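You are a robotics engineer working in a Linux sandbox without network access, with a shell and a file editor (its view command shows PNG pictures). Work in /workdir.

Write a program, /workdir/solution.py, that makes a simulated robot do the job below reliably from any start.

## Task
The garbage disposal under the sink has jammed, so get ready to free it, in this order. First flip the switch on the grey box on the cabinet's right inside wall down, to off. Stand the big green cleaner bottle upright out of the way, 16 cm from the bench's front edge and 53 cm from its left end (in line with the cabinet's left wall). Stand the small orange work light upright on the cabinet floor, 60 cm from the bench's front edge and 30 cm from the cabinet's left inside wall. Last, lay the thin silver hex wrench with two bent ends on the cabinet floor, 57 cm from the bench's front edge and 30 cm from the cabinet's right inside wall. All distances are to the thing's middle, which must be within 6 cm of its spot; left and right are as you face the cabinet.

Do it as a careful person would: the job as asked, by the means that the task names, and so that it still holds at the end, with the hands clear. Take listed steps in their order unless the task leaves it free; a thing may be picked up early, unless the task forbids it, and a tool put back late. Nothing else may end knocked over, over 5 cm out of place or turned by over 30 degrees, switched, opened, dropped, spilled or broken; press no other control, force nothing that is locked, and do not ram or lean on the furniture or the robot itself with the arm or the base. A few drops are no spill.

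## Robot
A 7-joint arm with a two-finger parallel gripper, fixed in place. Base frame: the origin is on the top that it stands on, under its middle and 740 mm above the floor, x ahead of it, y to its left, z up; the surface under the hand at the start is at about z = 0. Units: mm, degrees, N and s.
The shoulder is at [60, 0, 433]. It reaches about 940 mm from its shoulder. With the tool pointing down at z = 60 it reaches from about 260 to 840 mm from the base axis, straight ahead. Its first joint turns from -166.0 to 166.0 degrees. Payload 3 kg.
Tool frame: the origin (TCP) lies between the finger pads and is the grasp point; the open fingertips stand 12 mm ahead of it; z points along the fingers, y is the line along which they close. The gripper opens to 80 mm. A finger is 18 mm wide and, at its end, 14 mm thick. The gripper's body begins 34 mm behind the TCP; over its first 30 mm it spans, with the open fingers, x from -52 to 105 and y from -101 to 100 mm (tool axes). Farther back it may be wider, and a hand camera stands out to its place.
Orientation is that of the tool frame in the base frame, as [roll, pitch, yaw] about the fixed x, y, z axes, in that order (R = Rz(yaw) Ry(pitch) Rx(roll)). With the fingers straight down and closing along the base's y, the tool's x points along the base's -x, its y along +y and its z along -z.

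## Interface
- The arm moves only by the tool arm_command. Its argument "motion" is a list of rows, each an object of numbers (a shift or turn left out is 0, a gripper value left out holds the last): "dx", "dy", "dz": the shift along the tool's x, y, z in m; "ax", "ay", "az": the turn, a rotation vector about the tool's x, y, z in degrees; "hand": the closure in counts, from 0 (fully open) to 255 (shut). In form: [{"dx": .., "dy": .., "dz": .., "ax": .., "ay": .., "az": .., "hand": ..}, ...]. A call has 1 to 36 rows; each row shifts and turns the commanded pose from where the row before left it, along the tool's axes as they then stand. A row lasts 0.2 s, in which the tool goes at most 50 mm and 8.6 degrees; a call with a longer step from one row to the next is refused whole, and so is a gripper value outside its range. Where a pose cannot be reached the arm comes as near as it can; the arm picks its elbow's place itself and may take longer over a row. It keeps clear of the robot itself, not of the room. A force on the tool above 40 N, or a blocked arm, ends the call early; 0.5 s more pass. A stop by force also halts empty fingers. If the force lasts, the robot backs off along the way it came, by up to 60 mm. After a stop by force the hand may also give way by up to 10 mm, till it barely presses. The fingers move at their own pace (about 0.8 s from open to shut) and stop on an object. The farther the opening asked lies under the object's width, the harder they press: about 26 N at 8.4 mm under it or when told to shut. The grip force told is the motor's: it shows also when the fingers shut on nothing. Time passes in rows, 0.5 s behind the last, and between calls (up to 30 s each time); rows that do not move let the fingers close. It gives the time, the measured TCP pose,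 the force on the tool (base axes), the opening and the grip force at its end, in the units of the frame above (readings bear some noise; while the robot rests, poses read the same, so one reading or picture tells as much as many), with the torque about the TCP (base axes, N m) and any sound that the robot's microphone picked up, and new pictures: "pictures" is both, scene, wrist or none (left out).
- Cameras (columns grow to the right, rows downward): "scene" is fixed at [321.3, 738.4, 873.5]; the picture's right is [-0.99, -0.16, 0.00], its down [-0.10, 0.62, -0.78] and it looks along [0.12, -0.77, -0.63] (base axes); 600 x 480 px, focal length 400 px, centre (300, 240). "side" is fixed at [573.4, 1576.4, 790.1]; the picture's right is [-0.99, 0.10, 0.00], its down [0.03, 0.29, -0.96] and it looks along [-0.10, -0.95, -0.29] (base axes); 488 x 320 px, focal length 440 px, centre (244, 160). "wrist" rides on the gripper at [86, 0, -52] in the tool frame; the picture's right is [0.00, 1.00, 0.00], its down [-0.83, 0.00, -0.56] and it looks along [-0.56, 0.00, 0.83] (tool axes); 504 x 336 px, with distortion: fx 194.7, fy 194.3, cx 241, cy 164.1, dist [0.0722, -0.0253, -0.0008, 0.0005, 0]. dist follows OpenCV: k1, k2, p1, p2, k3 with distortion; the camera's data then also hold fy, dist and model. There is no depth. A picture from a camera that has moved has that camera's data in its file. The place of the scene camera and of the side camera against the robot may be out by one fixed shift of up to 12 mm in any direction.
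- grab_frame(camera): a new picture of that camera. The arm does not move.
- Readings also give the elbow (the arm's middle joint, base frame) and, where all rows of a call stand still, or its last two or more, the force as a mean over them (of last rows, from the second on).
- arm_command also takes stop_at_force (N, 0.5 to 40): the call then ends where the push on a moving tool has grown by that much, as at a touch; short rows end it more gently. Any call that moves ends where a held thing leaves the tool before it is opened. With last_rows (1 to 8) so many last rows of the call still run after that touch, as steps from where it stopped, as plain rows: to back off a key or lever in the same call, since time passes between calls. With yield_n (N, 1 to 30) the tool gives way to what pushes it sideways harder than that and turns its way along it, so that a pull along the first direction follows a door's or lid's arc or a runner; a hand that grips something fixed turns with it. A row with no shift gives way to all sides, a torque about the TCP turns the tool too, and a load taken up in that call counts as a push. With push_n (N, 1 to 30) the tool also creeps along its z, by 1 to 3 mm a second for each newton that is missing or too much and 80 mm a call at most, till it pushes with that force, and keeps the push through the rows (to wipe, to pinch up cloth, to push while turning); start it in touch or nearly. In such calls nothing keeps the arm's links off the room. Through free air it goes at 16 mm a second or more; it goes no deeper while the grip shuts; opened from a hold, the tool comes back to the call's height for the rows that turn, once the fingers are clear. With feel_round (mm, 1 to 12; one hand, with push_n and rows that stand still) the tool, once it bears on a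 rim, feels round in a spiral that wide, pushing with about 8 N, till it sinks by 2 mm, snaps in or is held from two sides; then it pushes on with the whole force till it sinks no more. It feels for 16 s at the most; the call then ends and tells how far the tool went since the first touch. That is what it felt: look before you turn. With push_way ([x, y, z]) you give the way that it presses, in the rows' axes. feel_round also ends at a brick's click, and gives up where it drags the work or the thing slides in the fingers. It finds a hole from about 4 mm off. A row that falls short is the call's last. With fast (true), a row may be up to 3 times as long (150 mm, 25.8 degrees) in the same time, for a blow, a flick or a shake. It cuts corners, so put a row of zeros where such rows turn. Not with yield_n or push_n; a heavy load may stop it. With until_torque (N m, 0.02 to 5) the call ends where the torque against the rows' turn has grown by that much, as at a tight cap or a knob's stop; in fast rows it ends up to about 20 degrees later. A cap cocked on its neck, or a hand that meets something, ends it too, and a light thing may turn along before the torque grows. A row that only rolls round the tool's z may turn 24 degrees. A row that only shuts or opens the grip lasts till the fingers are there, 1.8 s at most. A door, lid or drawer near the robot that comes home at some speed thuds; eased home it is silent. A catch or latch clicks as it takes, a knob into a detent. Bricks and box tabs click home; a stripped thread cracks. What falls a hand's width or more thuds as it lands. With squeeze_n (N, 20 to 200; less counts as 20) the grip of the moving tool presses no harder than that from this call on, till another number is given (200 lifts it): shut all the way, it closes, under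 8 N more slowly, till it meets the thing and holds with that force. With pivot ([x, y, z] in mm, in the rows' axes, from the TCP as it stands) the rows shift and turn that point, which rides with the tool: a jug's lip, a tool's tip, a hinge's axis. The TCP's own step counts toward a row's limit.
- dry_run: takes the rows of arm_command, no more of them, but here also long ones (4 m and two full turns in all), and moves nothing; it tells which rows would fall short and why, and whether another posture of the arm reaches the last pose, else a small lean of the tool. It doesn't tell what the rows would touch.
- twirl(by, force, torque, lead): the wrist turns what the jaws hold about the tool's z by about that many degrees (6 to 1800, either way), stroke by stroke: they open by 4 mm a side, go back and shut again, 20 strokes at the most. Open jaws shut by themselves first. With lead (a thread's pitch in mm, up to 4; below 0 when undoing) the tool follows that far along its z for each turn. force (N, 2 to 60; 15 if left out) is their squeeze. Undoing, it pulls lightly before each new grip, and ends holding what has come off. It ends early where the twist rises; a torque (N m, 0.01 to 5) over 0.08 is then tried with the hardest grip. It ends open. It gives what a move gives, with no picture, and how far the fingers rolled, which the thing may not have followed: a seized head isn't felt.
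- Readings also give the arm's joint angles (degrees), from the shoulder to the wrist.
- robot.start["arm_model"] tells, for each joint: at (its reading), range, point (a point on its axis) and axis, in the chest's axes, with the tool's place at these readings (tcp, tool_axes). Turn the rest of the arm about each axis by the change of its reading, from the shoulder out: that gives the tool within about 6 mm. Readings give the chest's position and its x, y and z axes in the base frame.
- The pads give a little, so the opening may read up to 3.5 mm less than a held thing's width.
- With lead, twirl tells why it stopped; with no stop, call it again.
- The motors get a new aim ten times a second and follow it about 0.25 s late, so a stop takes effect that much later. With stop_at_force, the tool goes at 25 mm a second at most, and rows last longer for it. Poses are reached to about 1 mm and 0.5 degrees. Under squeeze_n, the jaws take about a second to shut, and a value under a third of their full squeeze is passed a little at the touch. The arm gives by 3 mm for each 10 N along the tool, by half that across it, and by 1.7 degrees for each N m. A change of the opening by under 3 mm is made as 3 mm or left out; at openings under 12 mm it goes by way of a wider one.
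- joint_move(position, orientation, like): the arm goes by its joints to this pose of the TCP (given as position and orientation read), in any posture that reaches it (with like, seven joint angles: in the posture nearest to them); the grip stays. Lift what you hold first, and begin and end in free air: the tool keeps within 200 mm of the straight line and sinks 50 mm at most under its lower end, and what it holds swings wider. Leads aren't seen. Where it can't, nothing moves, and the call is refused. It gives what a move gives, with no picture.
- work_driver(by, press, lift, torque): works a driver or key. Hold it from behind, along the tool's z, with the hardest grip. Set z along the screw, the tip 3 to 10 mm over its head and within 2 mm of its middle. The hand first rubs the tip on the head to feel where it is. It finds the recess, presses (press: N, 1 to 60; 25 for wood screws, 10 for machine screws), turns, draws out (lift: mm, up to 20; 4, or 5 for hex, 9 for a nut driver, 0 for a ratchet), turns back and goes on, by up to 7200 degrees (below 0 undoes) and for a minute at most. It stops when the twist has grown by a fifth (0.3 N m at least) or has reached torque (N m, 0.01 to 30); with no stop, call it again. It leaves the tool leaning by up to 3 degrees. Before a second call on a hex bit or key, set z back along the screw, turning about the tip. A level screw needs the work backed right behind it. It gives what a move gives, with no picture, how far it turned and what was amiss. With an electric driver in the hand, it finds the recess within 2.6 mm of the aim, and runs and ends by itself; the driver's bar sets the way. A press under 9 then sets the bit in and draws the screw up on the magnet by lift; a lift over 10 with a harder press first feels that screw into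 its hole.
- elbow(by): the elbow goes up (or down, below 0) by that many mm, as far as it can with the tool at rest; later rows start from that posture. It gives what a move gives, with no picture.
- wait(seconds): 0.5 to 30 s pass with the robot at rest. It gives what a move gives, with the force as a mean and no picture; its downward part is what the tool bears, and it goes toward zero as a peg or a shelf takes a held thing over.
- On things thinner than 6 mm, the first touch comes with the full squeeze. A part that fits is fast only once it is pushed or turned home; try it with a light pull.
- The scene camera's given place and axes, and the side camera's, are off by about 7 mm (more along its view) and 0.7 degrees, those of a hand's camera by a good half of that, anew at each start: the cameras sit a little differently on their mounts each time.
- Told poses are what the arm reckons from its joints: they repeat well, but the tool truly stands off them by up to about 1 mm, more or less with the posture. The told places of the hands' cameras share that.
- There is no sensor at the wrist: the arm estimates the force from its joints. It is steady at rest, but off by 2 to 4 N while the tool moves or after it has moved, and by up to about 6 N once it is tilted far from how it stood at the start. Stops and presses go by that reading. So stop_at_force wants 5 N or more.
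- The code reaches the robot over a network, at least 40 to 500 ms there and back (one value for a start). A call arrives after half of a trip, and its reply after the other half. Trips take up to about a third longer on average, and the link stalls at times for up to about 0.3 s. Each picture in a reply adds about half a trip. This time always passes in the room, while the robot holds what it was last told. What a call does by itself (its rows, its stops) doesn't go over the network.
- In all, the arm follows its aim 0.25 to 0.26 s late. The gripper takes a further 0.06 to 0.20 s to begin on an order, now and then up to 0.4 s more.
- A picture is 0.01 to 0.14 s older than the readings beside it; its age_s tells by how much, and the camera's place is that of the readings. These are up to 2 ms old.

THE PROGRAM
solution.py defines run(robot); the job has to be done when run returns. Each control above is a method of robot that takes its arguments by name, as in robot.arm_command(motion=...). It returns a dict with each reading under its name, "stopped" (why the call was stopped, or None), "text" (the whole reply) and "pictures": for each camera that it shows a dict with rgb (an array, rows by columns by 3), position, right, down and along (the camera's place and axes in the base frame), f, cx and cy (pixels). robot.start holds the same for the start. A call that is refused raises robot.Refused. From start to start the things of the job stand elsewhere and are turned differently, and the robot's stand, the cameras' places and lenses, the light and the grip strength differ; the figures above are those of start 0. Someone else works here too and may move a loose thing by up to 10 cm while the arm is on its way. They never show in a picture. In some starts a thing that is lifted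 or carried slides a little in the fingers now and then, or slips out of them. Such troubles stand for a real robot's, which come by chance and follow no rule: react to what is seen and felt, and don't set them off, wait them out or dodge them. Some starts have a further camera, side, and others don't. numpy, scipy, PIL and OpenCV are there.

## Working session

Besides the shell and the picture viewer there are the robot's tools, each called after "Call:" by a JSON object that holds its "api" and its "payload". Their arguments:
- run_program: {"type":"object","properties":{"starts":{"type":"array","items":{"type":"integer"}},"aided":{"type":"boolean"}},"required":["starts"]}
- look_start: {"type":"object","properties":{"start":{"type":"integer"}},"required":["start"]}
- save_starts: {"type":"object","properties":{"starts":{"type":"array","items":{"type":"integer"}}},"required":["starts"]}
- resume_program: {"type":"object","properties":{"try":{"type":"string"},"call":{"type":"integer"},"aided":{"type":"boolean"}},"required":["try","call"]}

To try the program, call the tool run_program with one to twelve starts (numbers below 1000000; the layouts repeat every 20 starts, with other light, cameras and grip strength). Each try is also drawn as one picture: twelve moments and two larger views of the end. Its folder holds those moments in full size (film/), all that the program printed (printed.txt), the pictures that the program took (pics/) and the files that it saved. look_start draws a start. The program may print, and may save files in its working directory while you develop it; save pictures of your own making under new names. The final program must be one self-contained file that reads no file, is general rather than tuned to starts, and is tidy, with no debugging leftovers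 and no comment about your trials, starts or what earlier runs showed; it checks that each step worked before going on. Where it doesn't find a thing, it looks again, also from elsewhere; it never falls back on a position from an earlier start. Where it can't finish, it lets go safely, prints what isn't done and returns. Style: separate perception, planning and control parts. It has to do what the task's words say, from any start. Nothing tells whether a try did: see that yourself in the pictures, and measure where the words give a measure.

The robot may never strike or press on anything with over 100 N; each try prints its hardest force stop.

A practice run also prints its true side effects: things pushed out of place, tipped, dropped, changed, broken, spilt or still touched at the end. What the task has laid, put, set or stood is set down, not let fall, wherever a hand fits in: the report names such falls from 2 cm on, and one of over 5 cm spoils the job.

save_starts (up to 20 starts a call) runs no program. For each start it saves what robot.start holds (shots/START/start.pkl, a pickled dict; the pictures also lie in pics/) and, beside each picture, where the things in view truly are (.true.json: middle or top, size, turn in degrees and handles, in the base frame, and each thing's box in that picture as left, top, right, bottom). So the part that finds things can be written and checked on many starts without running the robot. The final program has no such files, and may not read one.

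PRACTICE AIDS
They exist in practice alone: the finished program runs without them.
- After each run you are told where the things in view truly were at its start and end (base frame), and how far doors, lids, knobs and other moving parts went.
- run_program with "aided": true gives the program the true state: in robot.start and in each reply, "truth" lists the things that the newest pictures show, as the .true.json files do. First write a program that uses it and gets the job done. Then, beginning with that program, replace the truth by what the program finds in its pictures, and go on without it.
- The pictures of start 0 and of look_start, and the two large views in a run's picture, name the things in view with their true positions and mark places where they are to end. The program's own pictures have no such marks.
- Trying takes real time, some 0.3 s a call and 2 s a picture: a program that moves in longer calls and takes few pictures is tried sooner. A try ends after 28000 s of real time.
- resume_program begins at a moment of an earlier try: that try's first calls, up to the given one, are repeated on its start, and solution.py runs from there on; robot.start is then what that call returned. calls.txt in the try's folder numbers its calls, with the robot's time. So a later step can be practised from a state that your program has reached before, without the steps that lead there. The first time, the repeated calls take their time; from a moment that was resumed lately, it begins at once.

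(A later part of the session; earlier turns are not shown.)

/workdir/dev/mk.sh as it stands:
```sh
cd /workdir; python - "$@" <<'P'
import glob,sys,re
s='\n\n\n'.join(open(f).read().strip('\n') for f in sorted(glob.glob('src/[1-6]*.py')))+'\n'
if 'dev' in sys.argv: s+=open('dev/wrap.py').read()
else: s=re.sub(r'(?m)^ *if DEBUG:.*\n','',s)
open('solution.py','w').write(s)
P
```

```bash
cd /workdir; sh dev/mk.sh; wc -l solution.py; awk 'length>105' solution.py | wc -l; grep -n "DEBUG\|open(\|pickle\|print(" solution.py; python -m pyflakes solution.py 2>&1 | head; sed -n '/^class Trouble/,/^def clearest_mark/p' solution.py | head -380
```

```text
1586 solution.py
0
1582:            print(f"Stopped, as {trouble}. Not done: {'; '.join(name for name, _ in steps[index:])}.")
1586:    print("The switch is off and all three things are on their spots.")
python3.13: No module named pyflakes
class Trouble(Exception):
    """A step could not be done as planned."""


# A stop on a route: the TCP stands `back` mm short of the point, along the fingers. On the way to a
# `loose` stop the hand may turn about the vertical and the elbow may swing.
Stop = namedtuple("Stop", "phase point back loose", defaults=(0.0, False))
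Step = namedtuple("Step", "phase pose joints swivel")


class Planner:
    """Chooses how the arm follows a route, and joint paths from one posture to another."""

    SWEEP = np.radians([650, 650, 500, 550, 250, 250, 110])     # rough mm moved for each degree
    BEAM = 150

    def __init__(self, space):
        self.space = space
        self.random = np.random.default_rng(0)

    def postures(self, pose, near, count=40):
        """Different postures that put the tool at this pose."""
        seeds = self.random.uniform(JOINT_LOW + 15, JOINT_HIGH - 15, (5 * count, 7))
        seeds[:, 0] *= 0.7
        seeds[0] = near
        found, arrived = solve_postures(self.space.cabinet @ pose, seeds, 30)
        kept = []
        for joints in found[arrived]:
            if len(kept) < count and all(np.abs(joints - other).max() > 10 for other in kept):
                kept.append(joints)
        return kept

    def begin(self, turns, route, joints, opening, touching=None):
        """Best steps along a route, with any of the (rotation, penalty) `turns` and any posture."""
        starts, rotations, costs = [], [], []
        for rotation, penalty in turns:
            pose = backed_off(make_pose(route[0].point, rotation), route[0].back)
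            for posture in self.postures(pose, joints):
                if self.space.clearance(posture, opening)[0] > 6:
                    starts.append(posture)
                    rotations.append(rotation)
                    costs.append(penalty + np.linalg.norm((posture - joints) * self.SWEEP) / 60)
        return self._search(starts, rotations, costs, route, opening, touching) if starts else None

    def proceed(self, pose, route, joints, opening, touching=None):
        """Best steps along a route from the present pose and posture."""
        steps = self._search([joints], [pose[:3, :3]], [0.0], [Stop("here", pose[:3, 3]), *route],
                             opening, touching)
        return steps and steps[1:]

    def _search(self, joints, rotations, costs, route, opening, touching):
        """Beam search over the hand's heading and the elbow's swing; None if all ways fail."""
        joints, rotations, costs = np.array(joints), np.array(rotations), np.array(costs, float)
        least = min(2.0, self.space.clearance(joints, opening, touching).max() - 3)
        layers = []
        for phase, point, back, loose in self._stations(route):
            moves = list(itertools.product((0, -6, 6), (0, -12, 12))) if loose else [(0, 0)]
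            turn, swivel = np.repeat(moves, len(joints), axis=0).T
            parent = np.tile(np.arange(len(joints)), len(moves))
            seeds = joints[parent] + swivel[:, None] * swivel_directions(joints)[parent]
            poses = np.tile(np.eye(4), (len(parent), 1, 1))
            poses[:, :3, :3] = np.concatenate([turn_z(angle) @ rotations for angle, _ in moves])
            poses[:, :3, 3] = point - back * poses[:, :3, 2]
            moved, arrived = solve_postures(self.space.cabinet @ poses, seeds, 4, bounded=False)
            spare = np.minimum(moved - JOINT_LOW, JOINT_HIGH - moved).min(axis=1)
            jump = np.abs(moved - seeds).max(axis=1)
            gap = self.space.clearance(moved, opening, touching)
            total = (costs[parent] + 0.1 * np.abs(turn) + 0.6 * np.abs(swivel)
                     + np.maximum(35 - gap, 0) ** 2 / 20 + 2 * np.maximum(6 - spare, 0)
                     + np.maximum(jump - 8, 0))
            kept = np.flatnonzero(arrived & (spare > -3) & (jump < 18) & (gap > least))
            if not len(kept):
                return None
            kept = kept[np.argsort(total[kept])]
            distinct = np.unique(np.round(moved[kept] / 12), axis=0, return_index=True)[1]
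            kept = kept[np.sort(distinct)][:self.BEAM]
            joints, rotations, costs = moved[kept], poses[kept, :3, :3], total[kept]
            layers.append((parent[kept], poses[kept], joints, swivel[kept] != 0, phase))
        steps, best = [], 0
        for parent, poses, joints, swivel, phase in reversed(layers):
            steps.append(Step(phase, poses[best], joints[best], swivel[best]))
            best = parent[best]
        return steps[::-1]

    @staticmethod
    def _stations(route, spacing=25.0):
        """Evenly spaced stops along a route."""
        yield route[0]._replace(point=np.array(route[0].point, float))
        for a, b in zip(route[:-1], route[1:]):
            start, end = np.array([*a.point, a.back]), np.array([*b.point, b.back])
            count = max(1, int(np.ceil(np.linalg.norm(end - start) / spacing)))
            for row in np.linspace(start, end, count + 1)[1:]:
                yield b._replace(point=row[:3], back=row[3])

    def way_for(self, thing, start, lift, clutter_toll, least=14.0):
        """Points (u, v) that take a lifted thing to its spot with room round it; None if no way.

        The toll keeps it over bare bench where it can be, so that it stays upright if it slips.
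        """
        grid = bench_grid(10.0)
        points, (rows, columns) = grid.reshape(-1, 3), grid.shape[:2]
        room = self.space.room_for(thing, points, lift)
        bare = KDTree(self.space.clutter).query(points[:, :2])[0] - thing.body[0][0]
        toll = (1 + (np.maximum(55 - room, 0) / 20) ** 2 + 50 * np.maximum(least - room, 0)
                + clutter_toll * (1 - ramp(bare, -10, 20)))
        number = np.arange(len(points)).reshape(rows, columns)
        links = []
        for du, dv in ((0, 1), (1, 0), (1, 1), (1, -1), (1, 2), (2, 1), (1, -2), (2, -1)):
            a = number[:rows - du, max(-dv, 0):columns - max(dv, 0)].ravel()
            b = a + du * columns + dv
            links.append((a, b, np.hypot(du, dv) * (toll[a] + toll[b])))
        a, b, weight = map(np.concatenate, zip(*links))
        first, last = (np.linalg.norm(points[:, :2] - end, axis=1).argmin()
                       for end in (start, thing.spot))
        onward = dijkstra(coo_matrix((weight, (a, b)), shape=(len(points),) * 2), directed=False,
                          indices=last, return_predecessors=True)[1]
        chain = [first]
        while chain[-1] != last:
            chain.append(onward[chain[-1]])
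        if room[chain].min() < min(least, room[first], room[last]) - 3:
            return None
        corners = cv2.approxPolyDP(points[chain, None, :2].astype(np.float32), 5.0, False)
        return [*corners[1:-1, 0], thing.spot]

    def joint_path(self, start, goal, opening):
        """Postures to go through, as far from everything as can be managed; None if no way."""
        ends = np.array([start, goal])
        end_gaps = self.space.gaps(ends, opening)
        for margin, tries in ((40, 250), (25, 400), (14, 600)):
            def free_part(a, b):
                count = int(np.linalg.norm((b - a) * self.SWEEP) / 20) + 1
                line = a + (b - a) * np.arange(1, count + 1)[:, None] / count
                from_ends = np.linalg.norm((line[:, None] - ends) * self.SWEEP, axis=2)
                needed = np.minimum(margin, (end_gaps - 2 + 0.08 * from_ends[..., None]).min(axis=1))
                blocked = np.flatnonzero((self.space.gaps(line, opening) < needed).any(axis=1))
                return (line, True) if not len(blocked) else (line[:blocked[0]], False)

            path = self._connect(start, goal, free_part, tries)
            if path is not None:
                return self._shorten(path, free_part)
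        return None

    def _connect(self, start, goal, free_part, tries):
        """Grows a random tree from either end until the two meet."""
        if free_part(start, goal)[1]:
            return [start, goal]
        trees = [([start], [None]), ([goal], [None])]

        def grow(tree, target, reach):
            nodes, parents = tree
            distances = np.linalg.norm((np.array(nodes) - target) * self.SWEEP, axis=1)
            parent = int(distances.argmin())
            share = min(1.0, reach / max(distances[parent], 1e-6))
            line, whole = free_part(nodes[parent], nodes[parent] + share * (target - nodes[parent]))
            stops = line[::-1][::6][::-1] if whole else line[:-1][::-1][::6][::-1]
            for node in stops:
                nodes.append(node)
                parents.append(parent)
                parent = len(nodes) - 1
            return len(stops) > 0, whole and share == 1.0

        def branch(tree):
            nodes, parents = tree
            chain, index = [], len(nodes) - 1
            while index is not None:
                chain.append(nodes[index])
                index = parents[index]
            return chain

        for attempt in range(tries):
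            first, second = trees[attempt % 2], trees[1 - attempt % 2]
            middle = start + self.random.uniform() * (goal - start)
            target = np.clip(middle + self.random.normal(size=7) * self.random.uniform(15, 70),
                             JOINT_LOW, JOINT_HIGH)
            if grow(first, target, 400)[0] and grow(second, first[0][-1], np.inf)[1]:
                return branch(trees[0])[::-1] + branch(trees[1])[1:]
        return None

    def _shorten(self, path, free_part):
        for _ in range(3):
            short, index = [path[0]], 0
            while index < len(path) - 1:
                index = next((far for far in range(len(path) - 1, index + 1, -1)
                              if free_part(path[index], path[far])[1]), index + 1)
                short.append(path[index])
            path = [a + t * (b - a) for a, b in zip(short[:-1], short[1:])
                    for t in (0, 1 / 3, 2 / 3)] + [short[-1]]
            path = path[::-1]
        return short


# Places for the TCP, and headings of the hand, from which the hand camera overlooks the work.
CABINET_VIEW = ((330, 0, 500), 0)
BENCH_VIEW = ((250, 280, 480), 90)
SWITCH_VIEW = ((345, -30, 490), -25)
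VIEWPOINTS = (BENCH_VIEW, CABINET_VIEW, ((330, 230, 420), 10), ((370, -170, 420), -30),
              ((300, 120, 400), 50))
SWITCH_TURN = tool_rotation(-65, 15, 90)
SWITCH_DEPTHS = (12.0, 8.0, 4.0)
SIDE_GRIP_DIPS = ((2, 0), (-6, 8))      # and penalties; pointing up a little spares the wrist's joints
LOW_LIFT, HIGH_LIFT = 40.0, 105.0       # over the clutter; over the light, if there is no way round it


def switch_route(pivot, depth):
    """The shut fingertips come in over the lever and press it down to `depth` above its pivot."""
    offsets = (("hover", (-55, 59, 35)), ("near", (-35, 24, 35)), ("near", (-16, -11, 35)),
               ("press", (-16, -11, depth)))
    return [Stop(phase, pivot + offset, FINGERTIP) for phase, offset in offsets]


def grip_point(thing, place, along):
    """Where the TCP takes a thing, `along` its length from its middle."""
    return transform(planar_pose(*place), (along, 0, thing.grip_height))


def grip_turns(space, thing, place):
    """Rotations of the hand that can take a thing, each with a penalty.

    The tall bottle is taken by its cap from the side, the low things from above; the light
    rather across its greater width, which keeps the fingers well away from its button.
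    """
    if thing is not BOTTLE:
        return [(tool_rotation(place.yaw + turn), 300 * (thing is LIGHT and turn % 180 == 0))
                for turn in range(0, 360, thing.symmetry)]
    point = grip_point(thing, place, 0)
    headings = heading_of(point[:2] - space.shoulder) + np.arange(-90, 91, 2)
    poses = [make_pose(point, tool_rotation(heading, 0, 180)) for heading in headings]
    gaps = np.array([min(space.hand_gap(backed_off(pose, back), thing) for back in (0, 50, 100))
                     for pose in poses])
    roomy = headings[gaps > min(30, gaps.max() - 3)]
    return [(tool_rotation(heading, dip, 180), penalty)
            for heading in roomy[::len(roomy) // 8 + 1] for dip, penalty in SIDE_GRIP_DIPS]


def approach_route(thing, place, along):
    point = grip_point(thing, place, along)
    return [Stop("hover", point, 100), Stop("near", point, 50), Stop("grip", point)]


def delivery_routes(planner, thing, start):
    """Routes that take a thing from the TCP at `start` to its spot and leave it, the lowest first."""
    up, spot = np.array([0, 0, 1.0]), np.array([*thing.spot, thing.grip_height])
    care = 0 if thing is WRENCH else 5
    for lift, clutter_toll in ((LOW_LIFT, care), (LOW_LIFT, 0), (HIGH_LIFT, care)):
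        way = planner.way_for(thing, start[:2], lift, clutter_toll)
        if way is None:
            continue
        height = thing.grip_height + lift
        rise = height - 13 if thing is BOTTLE else height       # the forearm is close under the drawer
        setting_off = start[:2] + (way[0] - start[:2]) * 35 / max(level_distance(way[0], start), 35)
        yield [Stop("carry", (*start[:2], max(start[2], rise))),
               *(Stop("carry", (u, v, height), loose=True) for u, v in (setting_off, *way)),
               Stop("lower", spot - 2 * up),
               Stop("leave", spot, 45), Stop("leave", spot + (60 if thing is BOTTLE else 10) * up, 80)]


def plan_fetch(planner, thing, along, joints):
    """Steps from in front of a thing to its spot; failing that, only to a place for a closer look."""
    place = planner.space.places[thing]
    turns, approach = grip_turns(planner.space, thing, place), approach_route(thing, place, along)
    for delivery in delivery_routes(planner, thing, approach[-1].point):
        steps = planner.begin(turns, approach + delivery, joints, thing.opening, thing)
        if steps:
            return steps
    return planner.begin(turns, [approach[0]._replace(back=120)], joints, thing.opening)


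def plan_onward(planner, thing, approach, pose, joints):
    """Steps from the present pose through what is left of the approach and on to the spot."""
    start = approach[-1].point if approach else pose[:3, 3]
    for delivery in delivery_routes(planner, thing, start):
        steps = planner.proceed(pose, approach + delivery, joints, thing.opening, thing)
        if steps:
            return steps
    return None


def phase_of(steps, *phases):
    return [step for step in steps if step.phase in phases]


# =============================================================================
# Control
# =============================================================================

class Arm:
    """Moves the robot. Poses are given in the cabinet frame."""

    def __init__(self, robot, space):
        self.robot, self.space = robot, space
        self.reading = robot.start
        self.aim = self._measured()             # the commanded pose, base frame
        self.asked_opening = self.opening

    def _measured(self):
        turn = Rotation.from_euler("xyz", self.reading["orientation"], degrees=True)
        return make_pose(self.reading["position"], turn.as_matrix())

    def _command(self, control, aim, **arguments):
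        """Calls one of the robot's controls. Tells whether the tool then stands at `aim`."""
        try:
            self.reading = control(**arguments)
        except self.robot.Refused:
            return False
        distance, angle = pose_gap(aim, self._measured())
        on_aim = not self.reading["stopped"] and distance < 10 and angle < 4
        self.aim = aim if on_aim else self._measured()
        return on_aim

    @property
    def pose(self):
        return np.linalg.inv(self.space.cabinet) @ self.aim

    @property
    def joints(self):
        return np.array(self.reading["joint angles"], float)

    @property
    def opening(self):
        return self.reading["gripper_width"]

    @property
    def holding(self):
        """Whether something keeps the jaws from the opening they were asked for."""
        return self.opening > self.asked_opening + 2

    def follow(self, waypoints, step=30.0, **options):
        """Goes through the waypoints in straight lines. Tells whether it got to the last."""
        poses = poses_along([self.aim] + [self.space.cabinet @ pose for pose in waypoints],
                            step=step, turn=step / 5)
        for first in range(0, len(poses), 36):
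            part, rows = poses[first:first + 36], []
            for before, after in zip([self.aim] + part, part):
                change = np.linalg.inv(before) @ after
                twist = Rotation.from_matrix(change[:3, :3]).as_rotvec(degrees=True)
                rows.append(dict(zip(("dx", "dy", "dz", "ax", "ay", "az"),
                                     map(float, [*change[:3, 3] / 1000, *twist]))))
            if not self._command(self.robot.arm_command, part[-1], motion=rows, **options):
                return False
        return True

    def hop(self, joints):
        """Goes to a nearby posture. Tells whether it arrived."""
        frames = link_frames(joints)[0]
        aim = frames[HAND]
        angles = Rotation.from_matrix(aim[:3, :3]).as_euler("xyz", degrees=True)
        arrived = self._command(self.robot.joint_move, aim, position=aim[:3, 3].tolist(),
                                orientation=angles.tolist(), like=joints.tolist())
        return arrived and np.abs(link_frames(self.joints)[0] - frames)[:, :3, 3].max() < 30

    def swing(self, path):
        """Goes through the postures of a joint path in short hops. Tells whether it arrived."""
        for before, after in zip(path[:-1], path[1:]):
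            hops = int(np.abs((after - before) / [25, 25, 30, 25, 50, 40, 70]).max()) + 1
            if not all(map(self.hop, np.linspace(before, after, hops + 1)[1:])):
                return False
        return True

    def travel(self, planner, joints):
        """Goes to any posture by a clear path. Tells whether it arrived."""
        for _ in range(3):
            path = planner.joint_path(self.joints, joints, self.opening)
            if path is not None and self.swing(path):
                return True
        return False

    def perform(self, steps, step=15.0, **options):
        """Takes planned steps. Tells whether it got to the last."""
        for swivel, group in itertools.groupby(steps, key=lambda planned: planned.swivel):
            group = list(group)
            if swivel:
                done = all(self.hop(planned.joints) for planned in group)
            else:
                done = self.follow([planned.pose for planned in group], step, **options)
            if not done:
                return False
        return True

    def set_opening(self, width):
        self.asked_opening = np.clip(width, 0, 80)
```

```bash
cd /workdir; sed -n 238,600p solution.py
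```

```text
# =============================================================================
# Perception
# =============================================================================

class View:
    """A picture and the camera that took it."""

    def __init__(self, picture, mount_error=np.eye(4)):
        self.rgb = np.asarray(picture["rgb"], np.float32)
        self.size = np.array(self.rgb.shape[1::-1])
        self.focal = np.array([picture["f"], picture.get("fy", picture["f"])])
        self.centre = np.array([picture["cx"], picture["cy"]])
        self.lens = np.array(picture.get("dist", np.zeros(5)), float)
        axes = np.column_stack([picture[axis] for axis in ("right", "down", "along")])
        self.told = make_pose(picture["position"], Rotation.from_matrix(axes).as_matrix())
        self.pose = self.told @ mount_error
        self._slopes = {}

    def pixels(self, points):
        """Where points of the camera's frame lie in the picture; NaN if far outside it."""
        depth = np.where(points[..., 2] > 5, points[..., 2], np.nan)
        x, y = points[..., 0] / depth, points[..., 1] / depth
        k1, k2, p1, p2, k3 = self.lens
        r2 = np.where(x * x + y * y < 2.6, x * x + y * y, np.nan)
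        radial = 1 + r2 * (k1 + r2 * (k2 + r2 * k3))
        bent = np.stack([x * radial + 2 * p1 * x * y + p2 * (r2 + 2 * x * x),
                         y * radial + 2 * p2 * x * y + p1 * (r2 + 2 * y * y)], axis=-1)
        return bent * self.focal + self.centre

    def project(self, points, frame):
        """Pixels of points that are given in `frame` (a pose in the base frame)."""
        return self.pixels(transform(np.linalg.inv(self.pose) @ frame, points))

    def rays(self, pixels, frame):
        """The camera's place and the directions of these pixels, in `frame`."""
        matrix = np.array([[self.focal[0], 0, self.centre[0]], [0, self.focal[1], self.centre[1]],
                           [0, 0, 1]])
        flat = cv2.undistortPoints(np.reshape(pixels, (-1, 1, 2)).astype(float), matrix, self.lens)
        camera = np.linalg.inv(frame) @ self.pose
        return camera[:3, 3], np.column_stack([flat[:, 0], np.ones(len(flat))]) @ camera[:3, :3].T

    def shows(self, pixels, margin=2):
        return ((pixels >= margin) & (pixels <= self.size - 1 - margin)).all(axis=-1)

    @cached_property
    def light(self):
        """Logarithm of the brightness."""
        return np.log(self.rgb.mean(axis=2) + 12)

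    @cached_property
    def tints(self):
        """Logarithms of the three colours, smoothed, so that differences ignore shade."""
        return np.log(cv2.GaussianBlur(self.rgb, (0, 0), 0.7) + 8).transpose(2, 0, 1)

    @cached_property
    def warmth(self):
        return self.tints[0] - self.tints[2]

    @cached_property
    def roughness(self):
        """Strength of fine speckle; single edges don't count."""
        detail = np.abs(self.light - cv2.GaussianBlur(self.light, (0, 0), 2.5))
        return cv2.medianBlur(np.uint8(np.minimum(detail, 0.25) * 1000), 11) / 1000

    def slopes(self, layer, blur):
        """Gradient of one of the layers above, as a picture with two channels."""
        if (layer, blur) not in self._slopes:
            smooth = cv2.GaussianBlur(getattr(self, layer), (0, 0), blur)
            self._slopes[layer, blur] = blur * np.dstack(np.gradient(smooth)[::-1])
        return self._slopes[layer, blur]


def sample(image, pixels):
    """Values of a picture at pixels given as (rows, columns, 2); zero outside it."""
    pixels = np.nan_to_num(pixels, nan=-9.0).astype(np.float32)
    return cv2.remap(image, pixels[..., 0], pixels[..., 1], cv2.INTER_LINEAR)


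def poses_from(shifts, turns):
    """A batch of poses from shifts and rotation vectors."""
    poses = np.tile(np.eye(4), (len(shifts), 1, 1))
    poses[:, :3, :3] = Rotation.from_rotvec(turns, degrees=True).as_matrix()
    poses[:, :3, 3] = shifts
    return poses


def planar_poses(rows):
    """A batch of poses from rows of x, y, yaw."""
    return poses_from(rows * (1, 1, 0), rows * (0, 0, 1))


def split_edges(edges, length):
    """Cuts line segments, given as (count, 2, 3), into pieces of at most this length."""
    pieces = []
    for a, b in np.asarray(edges, float):
        points = np.linspace(a, b, int(np.linalg.norm(b - a) / length) + 2)
        pieces += zip(points[:-1], points[1:])
    return np.reshape(pieces, (-1, 2, 3))


def edge_steps(view, layer, blur, poses, edges):
    """By how much the layer rises across each edge, to its right, for a batch of object poses.

    The poses are in the camera's frame. Edges outside the picture give zero.
    """
    points = edges.reshape(-1, 3) @ poses[:, :3, :3].transpose(0, 2, 1) + poses[:, None, :3, 3]
    ends = np.nan_to_num(view.pixels(points), nan=-9.0).astype(np.float32)
    start, along = ends[:, ::2], ends[:, 1::2] - ends[:, ::2]
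    slope = sum(sample(view.slopes(layer, blur), start + np.float32(t) * along)
                for t in (0.1, 0.3, 0.5, 0.7, 0.9)) / 5
    across = slope[..., 1] * along[..., 0] - slope[..., 0] * along[..., 1]
    inside = view.shows(start, 0) & view.shows(start + along, 0)
    return 3 * inside * across / (np.linalg.norm(along, axis=-1) + 0.1)


def saturated(steps, typical):
    return steps / np.hypot(steps, typical)


def search(score, start, spread, blurs, count=500, first=None):
    """Maximises score(candidates, blur) by ever finer random trials round the best so far."""
    random = np.random.default_rng(1)
    spread = np.asarray(spread, float)
    trials = start + spread * random.uniform(-1, 1, (first or 3 * count, len(spread)))
    for round_number, blur in enumerate(blurs):
        values = score(trials, blur)
        order = np.argsort(-values)
        elite = trials[order[:count // 20]]
        best = elite[0], values[order[0]]
        parents, a, b = elite[random.integers(len(elite), size=(3, count))]
        trials = (parents + (a - b) * random.uniform(0, 0.7, (count, 1))
                  + 0.15 * 0.7 ** round_number * spread * random.normal(size=parents.shape))
        trials[:len(elite)] = elite
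    return best


# Blur of the picture, in pixels, for each round of a search.
FINGER_BLURS = (2.5,) * 2 + (1.5,) * 3 + (0.8,) * 7
DISTANT_BLURS = (6,) * 3 + (4,) * 4 + (2.5,) * 4 + (1.5,) * 3
CLOSE_BLURS = (4,) * 3 + (2.5,) * 3 + (1.5,) * 3 + (1,) * 3


def pad_edges(opening):
    """Outline of the two dark finger pads in the tool frame, the pad to the left of each edge."""
    edges = split_edges(PAD_EDGES, 7.0) + (0, opening / 2, 0)
    return np.concatenate([edges, edges[:, ::-1] * (1, -1, 1)])


def hand_camera_error(pictures, opening):
    """How the hand camera is shifted from its told place, judged by the fingers in its pictures."""
    views, edges = [View(picture) for picture in pictures], pad_edges(opening)
    camera = make_pose(HAND_CAMERA, Rotation.from_euler("zy", (90, HAND_CAMERA_TILT), True).as_matrix())
    tool = np.linalg.inv(camera)

    def score(shifts, blur):
        poses = tool @ poses_from(shifts, 0 * shifts)
        return sum(saturated(-edge_steps(view, "light", blur, poses, edges), 0.3).mean(axis=1)
                   for view in views)

    shift, _ = search(score, np.zeros(3), (13, 13, 16), FINGER_BLURS, first=4000)
    return tool @ make_pose(-shift) @ camera


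# A view, the robot's state when it was taken, and by how many degrees the camera's aim may be off.
Sight = namedtuple("Sight", "view joints opening wobble")


def seen_from(poses, origin, offsets):
    """Sight lines in each of a batch of frames, with the coordinates on the first axis."""
    inverse = np.float32(np.linalg.inv(poses))
    return ((inverse[:, :3, :3] @ np.float32(origin) + inverse[:, :3, 3]).T[..., None],
            np.ascontiguousarray((inverse[:, :3, :3] @ np.float32(offsets.T)).transpose(1, 0, 2)))


def behind_boxes(origins, offsets, boxes):
    """Which sight lines meet one of the boxes on their way. The first axis holds the coordinates."""
    inverse = 1 / np.where(offsets == 0, np.float32(1e-6), offsets)
    blocked = np.zeros(offsets.shape[1:], bool)
    for box in np.asarray(boxes, offsets.dtype):
        enter, leave = 0.0, 0.99
        for origin, slope, low, high in zip(origins, inverse, *box):
            a, b = (low - origin) * slope, (high - origin) * slope
            enter, leave = np.maximum(enter, np.minimum(a, b)), np.minimum(leave, np.maximum(a, b))
        blocked |= enter < leave
    return blocked


def behind_robot(origin, offsets, joints, opening):
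    """Which sight lines (base frame) pass through or near the robot and its stand."""
    centres, radii, _ = robot_spheres(joints, opening)
    posts = [(x, y, z, radius + 10) for x, y, radius, bottom, top in (STAND_POLE, ARM_COLUMN)
             for z in np.arange(bottom, top, radius)]
    spheres = np.vstack([np.column_stack([centres[0], 1.1 * radii]), posts])
    spheres = spheres[np.linalg.norm(spheres[:, :3] - origin, axis=1) > spheres[:, 3] + 30]
    towards = spheres[:, :3] - origin
    share = np.clip(offsets @ towards.T / (offsets ** 2).sum(axis=1, keepdims=True), 0, 1)
    miss = np.linalg.norm(share[..., None] * offsets[:, None] - towards, axis=2)
    return (miss < spheres[:, 3]).any(axis=1) | behind_boxes(origin, offsets.T, [STAND_PLATE])


class BenchEvidence:
    """Sight lines of one view, with how much each looks like the beige bench or speckled counter."""

    def __init__(self, view, joints, opening, count=4000):
        pixels = np.random.default_rng(2).uniform(3, view.size - 4, (count, 2))
        origin, rays = view.rays(pixels, np.eye(4))
        offsets = rays * (origin[2] / np.maximum(-rays[:, 2:], 0.02))
        column, row = np.round(pixels).astype(int).T
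        red, green, blue = view.tints[:, row, column]
        plain = (red - green > -0.12) & (red - green < 0.35) & (blue - green < 0.15) & (green > 3.9)
        kept = plain & ~behind_robot(origin, offsets, joints, opening)
        self.origin, self.offsets, self.count = origin, offsets[kept], count
        self.warm = np.clip((red - blue)[kept], *np.percentile(red - blue, [20, 85]))
        self.rough = np.clip(view.roughness[row, column][kept], 0.02, 0.07)

    def agreement(self, cabinets):
        """How well each pose of a batch explains the picture."""
        origins, offsets = seen_from(cabinets, self.origin, self.offsets)
        u, v, z = origins + offsets
        bench = ((u > 0) & (u < FRAME_U[0] + 300) & (np.abs(v) < BENCH_HALF_WIDTH) & (z < 1)
                 & ~behind_boxes(origins, offsets, SCREENS))
        counter = behind_boxes(origins, offsets, [COUNTER_FRONT])
        return (bench @ (self.warm - self.warm.mean()) / 0.2
                + counter @ (self.rough - self.rough.mean()) / 0.05) / self.count


def find_cabinet_roughly(views, joints, opening):
    """Pose of the cabinet in the base frame, from where the bench and the counter show."""
    evidence = [BenchEvidence(view, joints, opening) for view in views]

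    def score(stands, _):
        return sum(part.agreement(np.linalg.inv(planar_poses(stands))) for part in evidence)

    stand, _ = search(score, np.array([150.0, 0, 0]), (200, 450, 90), range(12), count=200, first=1500)
    return np.linalg.inv(planar_pose(*stand))


def edges_in_view(sight, cabinet, frame, outline):
    """Pieces of the outline that nothing hides, each with its warm or bright side to its right."""
    view = sight.view
    parts = [split_edges([(a, b)], 45.0) for a, b, _ in outline]
    pieces = np.concatenate(parts)
    sides = np.repeat([side for _, _, side in outline], [len(part) for part in parts], axis=0)
    start, end, beside = (view.project(points, frame)
                          for points in (pieces[:, 0], pieces[:, 1], pieces[:, 0] + sides))
    along, across = end - start, beside - start
    wrong_way = along[:, 0] * across[:, 1] < along[:, 1] * across[:, 0]
    pieces[wrong_way] = pieces[wrong_way, ::-1]
    eye, inverse = view.pose[:3, 3], np.linalg.inv(cabinet)
    offsets = transform(frame, pieces.mean(axis=1)) - eye
    hidden = (behind_boxes(transform(inverse, eye), inverse[:3, :3] @ offsets.T, SCREENS)
              | behind_robot(eye, offsets, sight.joints, sight.opening))
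    return pieces[~hidden & view.shows(start, -15) & view.shows(end, -15)]


def both_halves(outline):
    return np.concatenate([outline, np.multiply(outline, (1, -1, 1))])


def plate_outline(eye):
    """The dark plate under the robot as it stands out from this place."""
    (x0, y0, bottom), (x1, y1, top) = STAND_PLATE
    corners = np.array([(x0, y0, 0), (x1, y0, 0), (x1, y1, 0), (x0, y1, 0), (x0, y0, 0)])
    outline = []
    for a, b in zip(corners[:-1], corners[1:]):
        outward = np.cross(b - a, (0, 0, 1)) / np.linalg.norm(b - a)
        height = (0, 0, bottom if (eye - a) @ outward > 0 else top)
        outline.append((a + height, b + height, outward))
    return outline


def refine_cabinet(sights, cabinet, spread, blurs):
    """Lays the furniture's edges on the pictures, allowing each camera to be aimed a little off.

    Gives the cabinet's pose and how well the edges fit, from 0 to 1.
    """
    terms = []
    for index, sight in enumerate(sights):
        for layer, typical, frame, outline in (
                ("warmth", 0.12, cabinet, both_halves(WARM_EDGES)),
                ("light", 0.25, cabinet, both_halves(BRIGHT_EDGES)),
                ("light", 0.25, None, plate_outline(sight.view.pose[:3, 3]))):
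            edges = edges_in_view(sight, cabinet, np.eye(4) if frame is None else frame, outline)
            if len(edges):
                terms.append((index, layer, typical, frame is None, edges))
    middle = make_pose((FRAME_U[0] / 2, 0, 0))
    wobbles = np.repeat([sight.wobble for sight in sights], 3)

    def moved(rows):
        return cabinet @ middle @ planar_poses(rows[:, :3]) @ np.linalg.inv(middle)

    def score(rows, blur):
        turns = (rows[:, 3:] * wobbles).reshape(len(rows), -1, 3)
        cameras = [poses_from(0 * turns[:, index], turns[:, index]) @ np.linalg.inv(sight.view.pose)
                   for index, sight in enumerate(sights)]
        cabinets, steps = moved(rows), []
        for index, layer, typical, on_stand, edges in terms:
            poses = cameras[index] if on_stand else cameras[index] @ cabinets
            steps.append(saturated(edge_steps(sights[index].view, layer, blur, poses, edges), typical))
        steps = np.hstack(steps)
        return (steps.sum(axis=1) - 0.5 * (rows[:, 3:] ** 2) @ (wobbles > 0)) / steps.shape[1]

    spreads = [np.concatenate([share * np.array(spread), 2 + 0 * wobbles]) for share in (1, 0.6, 0.3)]
    best, value = max((search(score, 0 * each, each, blurs, count=600, first=4000) for each in spreads),
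                      key=lambda result: result[1])
    return moved(best[None])[0], value


def ramp(values, low, high):
    return np.clip((values - low) / (high - low), 0, 1)


def through_cylinders(origins, offsets, cylinders):
    """Which sight lines pass through one of some cylinders round the z axis."""
    (x, y, z), (dx, dy, dz) = origins, offsets
    level = dx * dx + dy * dy + np.float32(1e-6)
    nearest = -(x * dx + y * dy) / level
    miss = x * x + y * y - nearest * nearest * level
    height, slope = z + nearest * dz, level / (dz * dz + np.float32(1e-6))
    hit = np.zeros(nearest.shape, bool)
    for radius, bottom, top in np.asarray(cylinders, np.float32):
        hit |= miss + slope * (height - np.clip(height, bottom, top)) ** 2 < radius * radius
    return hit


def share_of(part, whole):
    """How much of `whole` is also `part`; both give a weight to each pixel."""
    return part @ np.float32(whole) / (whole.sum() + 1)


def in_plain_view(sight, cabinet, points):
    """Which points of the cabinet frame neither the furniture nor the robot hides."""
    eye = sight.view.pose[:3, 3]
    local_eye = transform(np.linalg.inv(cabinet), eye)
    return ~(behind_boxes(local_eye, (points - local_eye).T, SCREENS)
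             | behind_robot(eye, transform(cabinet, points) - eye, sight.joints, sight.opening))


class Blob:
    """A patch of one colour that may be a standing thing, and the sight lines round it."""

    def __init__(self, sight, cabinet, pixels, height):
        view = sight.view
        self.origin, ray = view.rays(pixels.mean(axis=0), cabinet)
        self.depth = (self.origin[2] - height) / max(-ray[0, 2], 0.1)
        self.middle = self.origin + self.depth * ray[0]
        self.area = len(pixels) * self.depth ** 2 / view.focal.prod()
        self.sight, self.cabinet = sight, cabinet
        self.low, self.high = pixels.min(axis=0), pixels.max(axis=0)

    def surroundings(self, margin, count=2500):
        """Indices of pixels up to `margin` mm round the patch, and their sight lines."""
        view = self.sight.view
        border = margin * view.focal[0] / self.depth
        low, high = np.maximum(self.low - border, 3), np.minimum(self.high + border, view.size - 8)
        step = max(1.0, np.sqrt((high - low).prod() / count))
        pixels = np.stack(np.meshgrid(*map(np.arange, low, high, (step, step))), axis=-1).reshape(-1, 2)
        jitter = np.random.default_rng(3).uniform(0, step - 1, pixels.shape) - step / 2
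        pixels = np.round(pixels + jitter)
        pixels = pixels[view.shows(pixels)].astype(int)
        rays = view.rays(pixels, self.cabinet)[1]
        clear = in_plain_view(self.sight, self.cabinet, self.origin + 0.9 * self.depth * rays)
```

```bash
cd /workdir; sed -n 600,968p solution.py
```

```text
        clear = in_plain_view(self.sight, self.cabinet, self.origin + 0.9 * self.depth * rays)
        return tuple(pixels[clear].T[::-1]), 3 * self.depth * rays[clear]


def blobs(sight, cabinet, mask, height, least_area):
    """The largest patches of a mask that lie over the bench, at this height, and are big enough."""
    count, labels = cv2.connectedComponents(cv2.dilate(np.uint8(mask), np.ones((5, 5), np.uint8)))
    sizes = np.bincount(labels[mask], minlength=count)
    found = [Blob(sight, cabinet, np.argwhere(mask & (labels == label))[:, ::-1], height)
             for label in np.argsort(-sizes)[:5] if sizes[label] > 25]
    return [blob for blob in found if blob.area > least_area and -50 < blob.middle[0] < BENCH_DEPTH
            and abs(blob.middle[1]) < 800]


def find_bottle(sight, cabinet):
    """Place of the upright bottle, from its green body and white cap; None if it doesn't show."""
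    red, green, blue = sight.view.tints
    greenness = ramp(blue - red, 0.08, 0.35) * ramp(green - blue, 0.0, 0.12)
    heights, radii = BOTTLE_PROFILE.T
    slices = np.column_stack([(radii[:-1] + radii[1:]) / 2, heights[:-1], heights[1:]])
    for blob in blobs(sight, cabinet, (greenness > 0.5) & (green - red > 0.75), 150, 3000):
        where, offsets = blob.surroundings(45)
        coloured, light = greenness[where], sight.view.light[where]
        if coloured.sum() < 30:
            continue
        pale = (1 - coloured) * ramp(light - np.percentile(light[coloured > 0.5], 70), 0.1, 0.6)

        def parts(rows):
            lines = seen_from(planar_poses(np.pad(rows, ((0, 0), (0, 1)))), blob.origin, offsets)
            cap = through_cylinders(*lines, [CAP])
            return through_cylinders(*lines, slices) & ~cap, cap

        def score(rows, _):
            body, cap = parts(rows)
            return body @ (coloured - 0.25) + cap @ (pale - 0.5)

        best, _ = search(score, blob.middle[:2], (90, 90), range(12), count=80, first=600)
        (body,), _ = parts(best[None])
        if share_of(body, coloured) > 0.75 and share_of(coloured, body) > 0.35:
            return Place(*best, 0.0)
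    return None


def find_light(sight, cabinet):
    """Place of the upright work light, from its orange body and black foot; None if it doesn't show."""
    red, green, blue = sight.view.tints
    orange = (ramp(green - blue, 0.4, 0.65) * ramp(red - green, 0.15, 0.27)
              * ramp(green - blue - (red - green), 0.0, 0.2))
    for blob in blobs(sight, cabinet, orange > 0.5, 55, 350):
        where, offsets = blob.surroundings(35)
        coloured, shade = orange[where], red[where]
        if coloured.sum() < 20:
            continue
        black = (1 - coloured) * ramp(np.median(shade[coloured > 0.5]) - shade, 0.35, 0.8)

        def parts(rows):
            lines = seen_from(planar_poses(rows), blob.origin, offsets)
            button = through_cylinders(*lines, [LIGHT_BUTTON])
            body = behind_boxes(*lines, [LIGHT_BODY]) & ~button
            return body, (behind_boxes(*lines, [LIGHT_FOOT]) | button) & ~body

        def score(rows, _):
            body, trim = parts(rows)
            return body @ (coloured + 0.3 * black - 0.4) + trim @ (black - 0.5)

        best, _ = search(score, blob.middle * (1, 1, 0), (30, 30, 90), range(12), count=120, first=1200)
        (body,), (trim,) = parts(best[None])
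        if (share_of(body, coloured) > 0.75 and share_of(coloured, body) > 0.45
                and share_of(black, trim) > 0.4):
            return Place(*best)
    return None


def stroke(a, b, count):
    return np.linspace(a, b, count + 2)[1:-1]


def wrench_marks(hand):
    """Points on the wrench, part by part, and points just beside it. `hand` is 1, or -1 if flipped."""
    tip, knee, shaft = WRENCH_OUTLINE[::-1][:3] * (1, hand)
    half = [stroke((0, 0), shaft, 8), stroke(knee, tip, 8)]
    beside = np.concatenate([stroke((0, side), (42, side), 5) for side in (-11, 11)]
                            + [stroke(knee + (side, 4 * hand), tip + (side, 0), 3) for side in (-11, 11)]
                            + [[tip + (0, 12 * hand), shaft + (20, 0), shaft + (6, -13 * hand)]])
    return np.array(half + [-part for part in half]), np.concatenate([beside, -beside])


def top_view(sight, cabinet, corner, far_corner, cell):
    """Maps of the bench: how much each cell looks like thin grey metal, and like anything but bench."""
    us, vs = map(np.arange, corner, far_corner, (cell, cell))
    points = np.stack(np.meshgrid(us, vs, [WRENCH_THICKNESS / 2]), axis=-1)[:, :, 0]
    pixels = sight.view.project(points, cabinet)
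    coarse = points[::4, ::4]
    clear = in_plain_view(sight, cabinet, coarse.reshape(-1, 3)).reshape(coarse.shape[:2])
    clear = (cv2.resize(np.uint8(clear), points.shape[1::-1]) > 0) & sight.view.shows(pixels)

    def split(layer):
        top = cv2.GaussianBlur(sample(layer, pixels), (0, 0), 0.8)
        ground = (cv2.medianBlur(np.uint8(np.clip(top * 80 + 100, 0, 255)), 15) - np.float32(99.5)) / 80
        return ground, top - ground

    (warmth, warmer), (_, brighter) = split(sight.view.warmth), split(sight.view.light - 4.5)
    usual = np.percentile(warmth[clear], 65) if clear.any() else 0
    bench = clear * ramp(-np.abs(warmth - usual), -0.3, -0.18)
    not_blue = ramp(warmth + warmer - usual, -0.6, -0.4)
    metal = bench * not_blue * ramp(np.abs(brighter) / 0.35 - warmer / 0.25, 0, 1)
    busy = np.maximum(1 - bench, ramp(np.abs(brighter) / 0.35 + np.abs(warmer) / 0.25, 0, 1))
    return [cv2.GaussianBlur(np.float32(each), (0, 0), 1.0) for each in (metal, busy)]


def find_wrench(sight, cabinet, near=None):
    """Place of the flat wrench, from its Z shape; None if it doesn't show."""
    corner, far_corner = np.array([(20, -WALL_V), (820, 640)] if near is None else
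                                  [np.subtract(near[:2], 200), np.add(near[:2], 200)], float)
    cell, reach = 2.0, 40
    maps = top_view(sight, cabinet, corner, far_corner, cell)

    def response(image, marks, yaw):
        kernel = np.zeros((2 * reach + 1,) * 2, np.float32)
        cells = np.round(marks.reshape(-1, 2) @ turn_z(yaw)[:2, :2].T / cell).astype(int) + reach
        np.add.at(kernel, (cells[:, 1], cells[:, 0]), 1 / len(cells))
        return cv2.filter2D(image, -1, kernel)

    guesses = []
    for hand, yaw in itertools.product((1, -1), range(0, 180, 6)):
        on, beside = (response(image, marks, yaw) for image, marks in zip(maps, wrench_marks(hand)))
        _, value, _, where = cv2.minMaxLoc(on - beside)
        guesses.append((value, hand, (*corner + cell * np.array(where), yaw)))

    def contrast(rows, hand):
        poses = planar_poses(rows)

        def values(image, marks):
            points = marks.reshape(-1, 2) @ poses[:, :2, :2].transpose(0, 2, 1) + poses[:, None, :2, 3]
            found = sample(image, (points - corner) / cell)
            return found.reshape(len(rows), *marks.shape[:-1]).mean(axis=-1)

        on, beside = map(values, maps, wrench_marks(hand))
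        return (on.mean(axis=1) + on.min(axis=1)) / 2 - beside

    fits = [search(lambda rows, _: contrast(rows, hand), np.array(start), (8, 8, 8), range(8), count=100)
            for _, hand, start in sorted(guesses, reverse=True)[:6]]
    best, value = max(fits, key=lambda fit: fit[1])
    return Place(*best) if value > 0.33 else None


def find_clutter(sights, cabinet, places):
    """Points (u, v) on the outlines of whatever lies on the bench, but for the standing things."""
    grid = bench_grid(5.0)
    points, strengths = grid.reshape(-1, 3), []
    for sight in sights:
        view = sight.view
        pixels = view.project(grid, cabinet)
        eye = transform(np.linalg.inv(cabinet), view.pose[:3, 3])
        clear = in_plain_view(sight, cabinet, points) & view.shows(pixels, 4).ravel()
        for thing in (BOTTLE, LIGHT):
            origin = eye - (*places[thing][:2], 0)
            clear &= ~through_cylinders(origin[:, None], (points - eye).T, np.add(thing.body, (8, 0, 8)))
        edges = sum(np.linalg.norm(view.slopes(layer, 1), axis=2) for layer in ("light", "warmth"))
        strengths.append(np.where(clear, sample(edges, pixels).ravel(), np.nan))
    return points[np.fmin.reduce(strengths) > 0.13, :2]


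def clearest_mark(sight, layer, cabinet, places, mark, flanks):
    """At which of the places a mark rises most above all its flanks, and by how much."""
    def level(points):
        pixels = sight.view.project(places[:, None] + points, cabinet)
        return np.where(sight.view.shows(pixels), sample(layer, pixels), np.nan).mean(axis=1)

    contrast = np.nan_to_num(level(mark) - np.max([level(flank) for flank in flanks], axis=0), nan=-1)
    contrast[~in_plain_view(sight, cabinet, places)] = -1
    return places[contrast.argmax()], contrast.max()


def switch_places(us, zs):
    return np.stack(np.meshgrid(us, [SWITCH_V], zs), axis=-1).reshape(-1, 3)


def find_switch(sight, cabinet):
    """Pivot of the switch on the right wall, from the white label above it; None if it doesn't show."""
    places = switch_places(np.arange(FRAME_U[1] + 10, 850, 2.0), np.arange(120, 480, 2.0))
    row = LABEL + stroke((0, -26, 0), (0, 26, 0), 6)
    label = np.concatenate([row + (0, 0, z) for z in (-4, 0, 4)])
    flanks = [row + (0, 0, 13), row - (0, 0, 13), LABEL + [(0, -34, 0)], LABEL + [(0, 34, 0)]]
    pivot, contrast = clearest_mark(sight, sight.view.light, cabinet, places, label, flanks)
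    return pivot if contrast > 0.28 else None


Lever = namedtuple("Lever", "pivot up")


def read_switch(sight, cabinet, near):
    """Pivot of the cream lever, seen from its side, and whether it is up; None if it doesn't show."""
    places = switch_places(near[0] + np.arange(-14, 14, 0.5), near[2] + np.arange(-8, 8, 0.5))
    red, green, blue = sight.view.tints
    yellow = (red + green) / 2 - blue
    fits = []
    for tilt in np.radians([LEVER_THROW, -LEVER_THROW]):
        along, across = np.array([(-np.cos(tilt), 0, np.sin(tilt)), (np.sin(tilt), 0, np.cos(tilt))])
        axis = stroke(3 * along, (LEVER_LENGTH + 1) * along, 10)
        lever = np.concatenate([axis + side * across for side in (-2, 0, 2)])
        flanks = [axis + 9 * across, axis - 9 * across,
                  (LEVER_LENGTH + 6) * along + stroke(-5 * across, 5 * across, 4)]
        fits.append(clearest_mark(sight, yellow, cabinet, places, lever, flanks))
    up = fits[0][1] > fits[1][1]
    pivot, contrast = fits[0 if up else 1]
    return Lever(pivot, up) if contrast > 0.05 else None


def find_thing(thing, sight, cabinet, near=None):
    if thing is WRENCH:
        return find_wrench(sight, cabinet, near)
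    return (find_bottle if thing is BOTTLE else find_light)(sight, cabinet)


# =============================================================================
# Planning: kinematics, clearance and paths
# =============================================================================

def link_frames(joints):
    """Frames of the seven links and the tool, in the base frame, for a batch of postures."""
    angles = np.radians(np.atleast_2d(joints) * JOINT_SIGN + JOINT_OFFSET)
    cos, sin = np.cos(angles), np.sin(angles)
    frames = np.empty((len(angles), 8, 4, 4))
    current = make_pose(ARM_FOOT)
    for i, (a, d, alpha) in enumerate(ARM_DH):
        ca, sa = np.cos(np.radians(alpha)), np.sin(np.radians(alpha))
        step = np.tile([[0, 0, 0, a], [0, 0, -sa, -sa * d], [0, 0, ca, ca * d], [0, 0, 0, 1]],
                       (len(angles), 1, 1))
        step[:, :3, 0] = np.stack([cos[:, i], sin[:, i] * ca, sin[:, i] * sa], axis=1)
        step[:, :3, 1] = np.stack([-sin[:, i], cos[:, i] * ca, cos[:, i] * sa], axis=1)
        frames[:, i] = current = current @ step
    frames[:, 7] = current @ make_pose((0, 0, TOOL_LENGTH), turn_z(135))
    return frames


LEVER = 300.0                   # mm of shift that weigh as much as a radian of turn


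def jacobians(frames):
    """How the tool moves with each joint: one row for each joint."""
    axes = frames[:, :7, :3, 2] * JOINT_SIGN[:, None]
    arms = (frames[:, 7:, :3, 3] - frames[:, :7, :3, 3]) / LEVER
    return np.concatenate([np.cross(axes, arms), axes], axis=2)


def swivel_directions(joints):
    """Unit joint motions that swing the elbow and leave the tool where it is."""
    return np.linalg.svd(jacobians(link_frames(joints)))[0][:, :, -1]


def solve_postures(targets, seeds, iterations, bounded=True):
    """Least-norm inverse kinematics, as the arm does it. Gives the postures and which arrived."""
    joints = np.array(seeds, float, ndmin=2)
    for i in range(iterations + 1):
        frames = link_frames(joints)
        tool = frames[:, 7]
        twist = Rotation.from_matrix(targets[..., :3, :3] @ tool[:, :3, :3].transpose(0, 2, 1))
        error = np.hstack([(targets[..., :3, 3] - tool[:, :3, 3]) / LEVER, twist.as_rotvec()])
        arrived = np.abs(error).max(axis=1) < 2e-3
        if i == iterations or arrived.all():
            return joints, arrived
        jacobian = jacobians(frames)
        gram = jacobian.transpose(0, 2, 1) @ jacobian + 2e-4 * np.eye(6)
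        step = np.degrees(jacobian @ np.linalg.solve(gram, error[..., None]))[..., 0]
        joints += step * np.minimum(1, 25 / (np.abs(step).max(axis=1, keepdims=True) + 1e-9))
        if bounded:
            joints = np.clip(joints, JOINT_LOW, JOINT_HIGH)


def robot_spheres(joints, opening):
    """Centres (base frame), radii and link numbers of the covering spheres."""
    frames = link_frames(joints)
    fingers = [(0, side * (opening / 2 + y), z, r) for y, z, r in FINGER_SPHERES for side in (-1, 1)]
    centres, radii, links = [], [], []
    for link, spheres in {**LINK_SPHERES, FINGERS: fingers}.items():
        spheres, frame = np.array(spheres, float), frames[:, min(link, HAND)]
        centres.append(spheres[:, :3] @ frame[:, :3, :3].transpose(0, 2, 1) + frame[:, None, :3, 3])
        radii += list(spheres[:, 3])
        links += [link] * len(spheres)
    return np.concatenate(centres, axis=1), np.array(radii), np.array(links)


class Space:
    """What the robot has to keep clear of, for a given place of the cabinet."""

    def __init__(self, cabinet):
        self.cabinet = cabinet                  # pose of the cabinet frame in the base frame
        self.places = {}                        # thing: where it was last seen or put
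        self.clutter = np.empty((0, 2))         # points on the outlines of low things lying about
        self.switch = None                      # pivot of the switch's lever, once it has been seen

    @property
    def shoulder(self):
        return transform(np.linalg.inv(self.cabinet), ARM_FOOT)[:2]

    def obstacles(self, ignore):
        """Boxes and upright cylinders in the cabinet frame: furniture, the stand's pole, things."""
        boxes = [*CARCASS, *KEEP_OUT]
        if self.switch is not None and ignore != "switch":
            boxes.append(self.switch + SWITCH_BOX)
        pole = transform(np.linalg.inv(self.cabinet), (*STAND_POLE[:2], 0))
        cylinders = [DISPOSAL, (*pole[:2], *STAND_POLE[2:])]
        for thing, place in self.places.items():
            if thing != ignore:
                cylinders += [(place.u, place.v, *part) for part in thing.body]
        return boxes, cylinders

    def room_for(self, thing, points, lift):
        """Level gap round a thing that is carried over these points, `lift` above the bench."""
        boxes, cylinders = self.obstacles(thing)
        widest = max(part[0] for part in thing.body)
        room = box_distance(transform(self.cabinet, points) + (0, 0, STAND_PLATE[:, 2].mean()),
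                            [STAND_PLATE]) - widest
        for radius, bottom, top in thing.body:
            low, high = lift + bottom - 10, lift + top + 10
            walls = [((*a[:2], -1e4), (*b[:2], 1e4)) for a, b in boxes if a[2] < high and b[2] > low]
            posts = [(*c[:3], -1e4, 1e4) for c in cylinders if c[3] < high and c[4] > low]
            room = np.minimum.reduce([room, box_distance(points, walls) - radius,
                                      cylinder_distance(points, posts) - radius])
        return room

    def gaps(self, joints, opening, touching=None):
        """Gap of each covering sphere. Fingers that are `touching` a thing may go down to the bench."""
        centres, radii, links = robot_spheres(joints, opening)
        local = transform(np.linalg.inv(self.cabinet), centres).astype(np.float32)
        boxes, cylinders = self.obstacles(touching)
        gap = np.minimum(box_distance(local, boxes), cylinder_distance(local, cylinders))
        raised = links < (FINGERS if touching else FINGERS + 1)
        unseen = CLUTTER_HEIGHT if self.places else CAP[2]      # the bottle may stand anywhere at first
        gap[:, raised] = np.minimum(gap[:, raised], local[:, raised, 2] - unseen)
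        outer = links >= 4
        gap[:, outer] = np.minimum.reduce([gap[:, outer],
                                           box_distance(centres[:, outer], [STAND_PLATE]),
                                           cylinder_distance(centres[:, outer], [ARM_COLUMN])])
        gap -= radii + np.where(links < HAND, 10, 0)            # the links' places are less sure
        wrist = (links >= 5) | ((links == 4) & (np.cumsum(links == 4) > 4))
        return np.column_stack([gap, self._own_gap(centres, radii, wrist, links <= 1) - 10,
                                self._own_gap(centres, radii, links == HAND, links == 4) + 10])

    def hand_gap(self, pose, touching):
        """Gap round the hand's body at a pose in the cabinet frame, whatever the arm does."""
        spheres = np.array(LINK_SPHERES[HAND] + [(0, 0, -TOOL_LENGTH, 55), (0, 0, -140, 48)], float)
        centres = transform(pose, spheres[:, :3])
        boxes, cylinders = self.obstacles(touching)
        return (np.minimum(box_distance(centres, boxes), cylinder_distance(centres, cylinders))
                - spheres[:, 3]).min()

    def clearance(self, joints, opening, touching=None):
        return self.gaps(joints, opening, touching).min(axis=1)

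    @staticmethod
    def _own_gap(centres, radii, first, second):
        apart = np.linalg.norm(centres[:, first, None] - centres[:, None, second], axis=-1)
        return (apart - radii[first, None] - radii[second]).min(axis=(1, 2))


class Trouble(Exception):
    """A step could not be done as planned."""


# A stop on a route: the TCP stands `back` mm short of the point, along the fingers. On the way to a
# `loose` stop the hand may turn about the vertical and the elbow may swing.
Stop = namedtuple("Stop", "phase point back loose", defaults=(0.0, False))
Step = namedtuple("Step", "phase pose joints swivel")


class Planner:
    """Chooses how the arm follows a route, and joint paths from one posture to another."""
```

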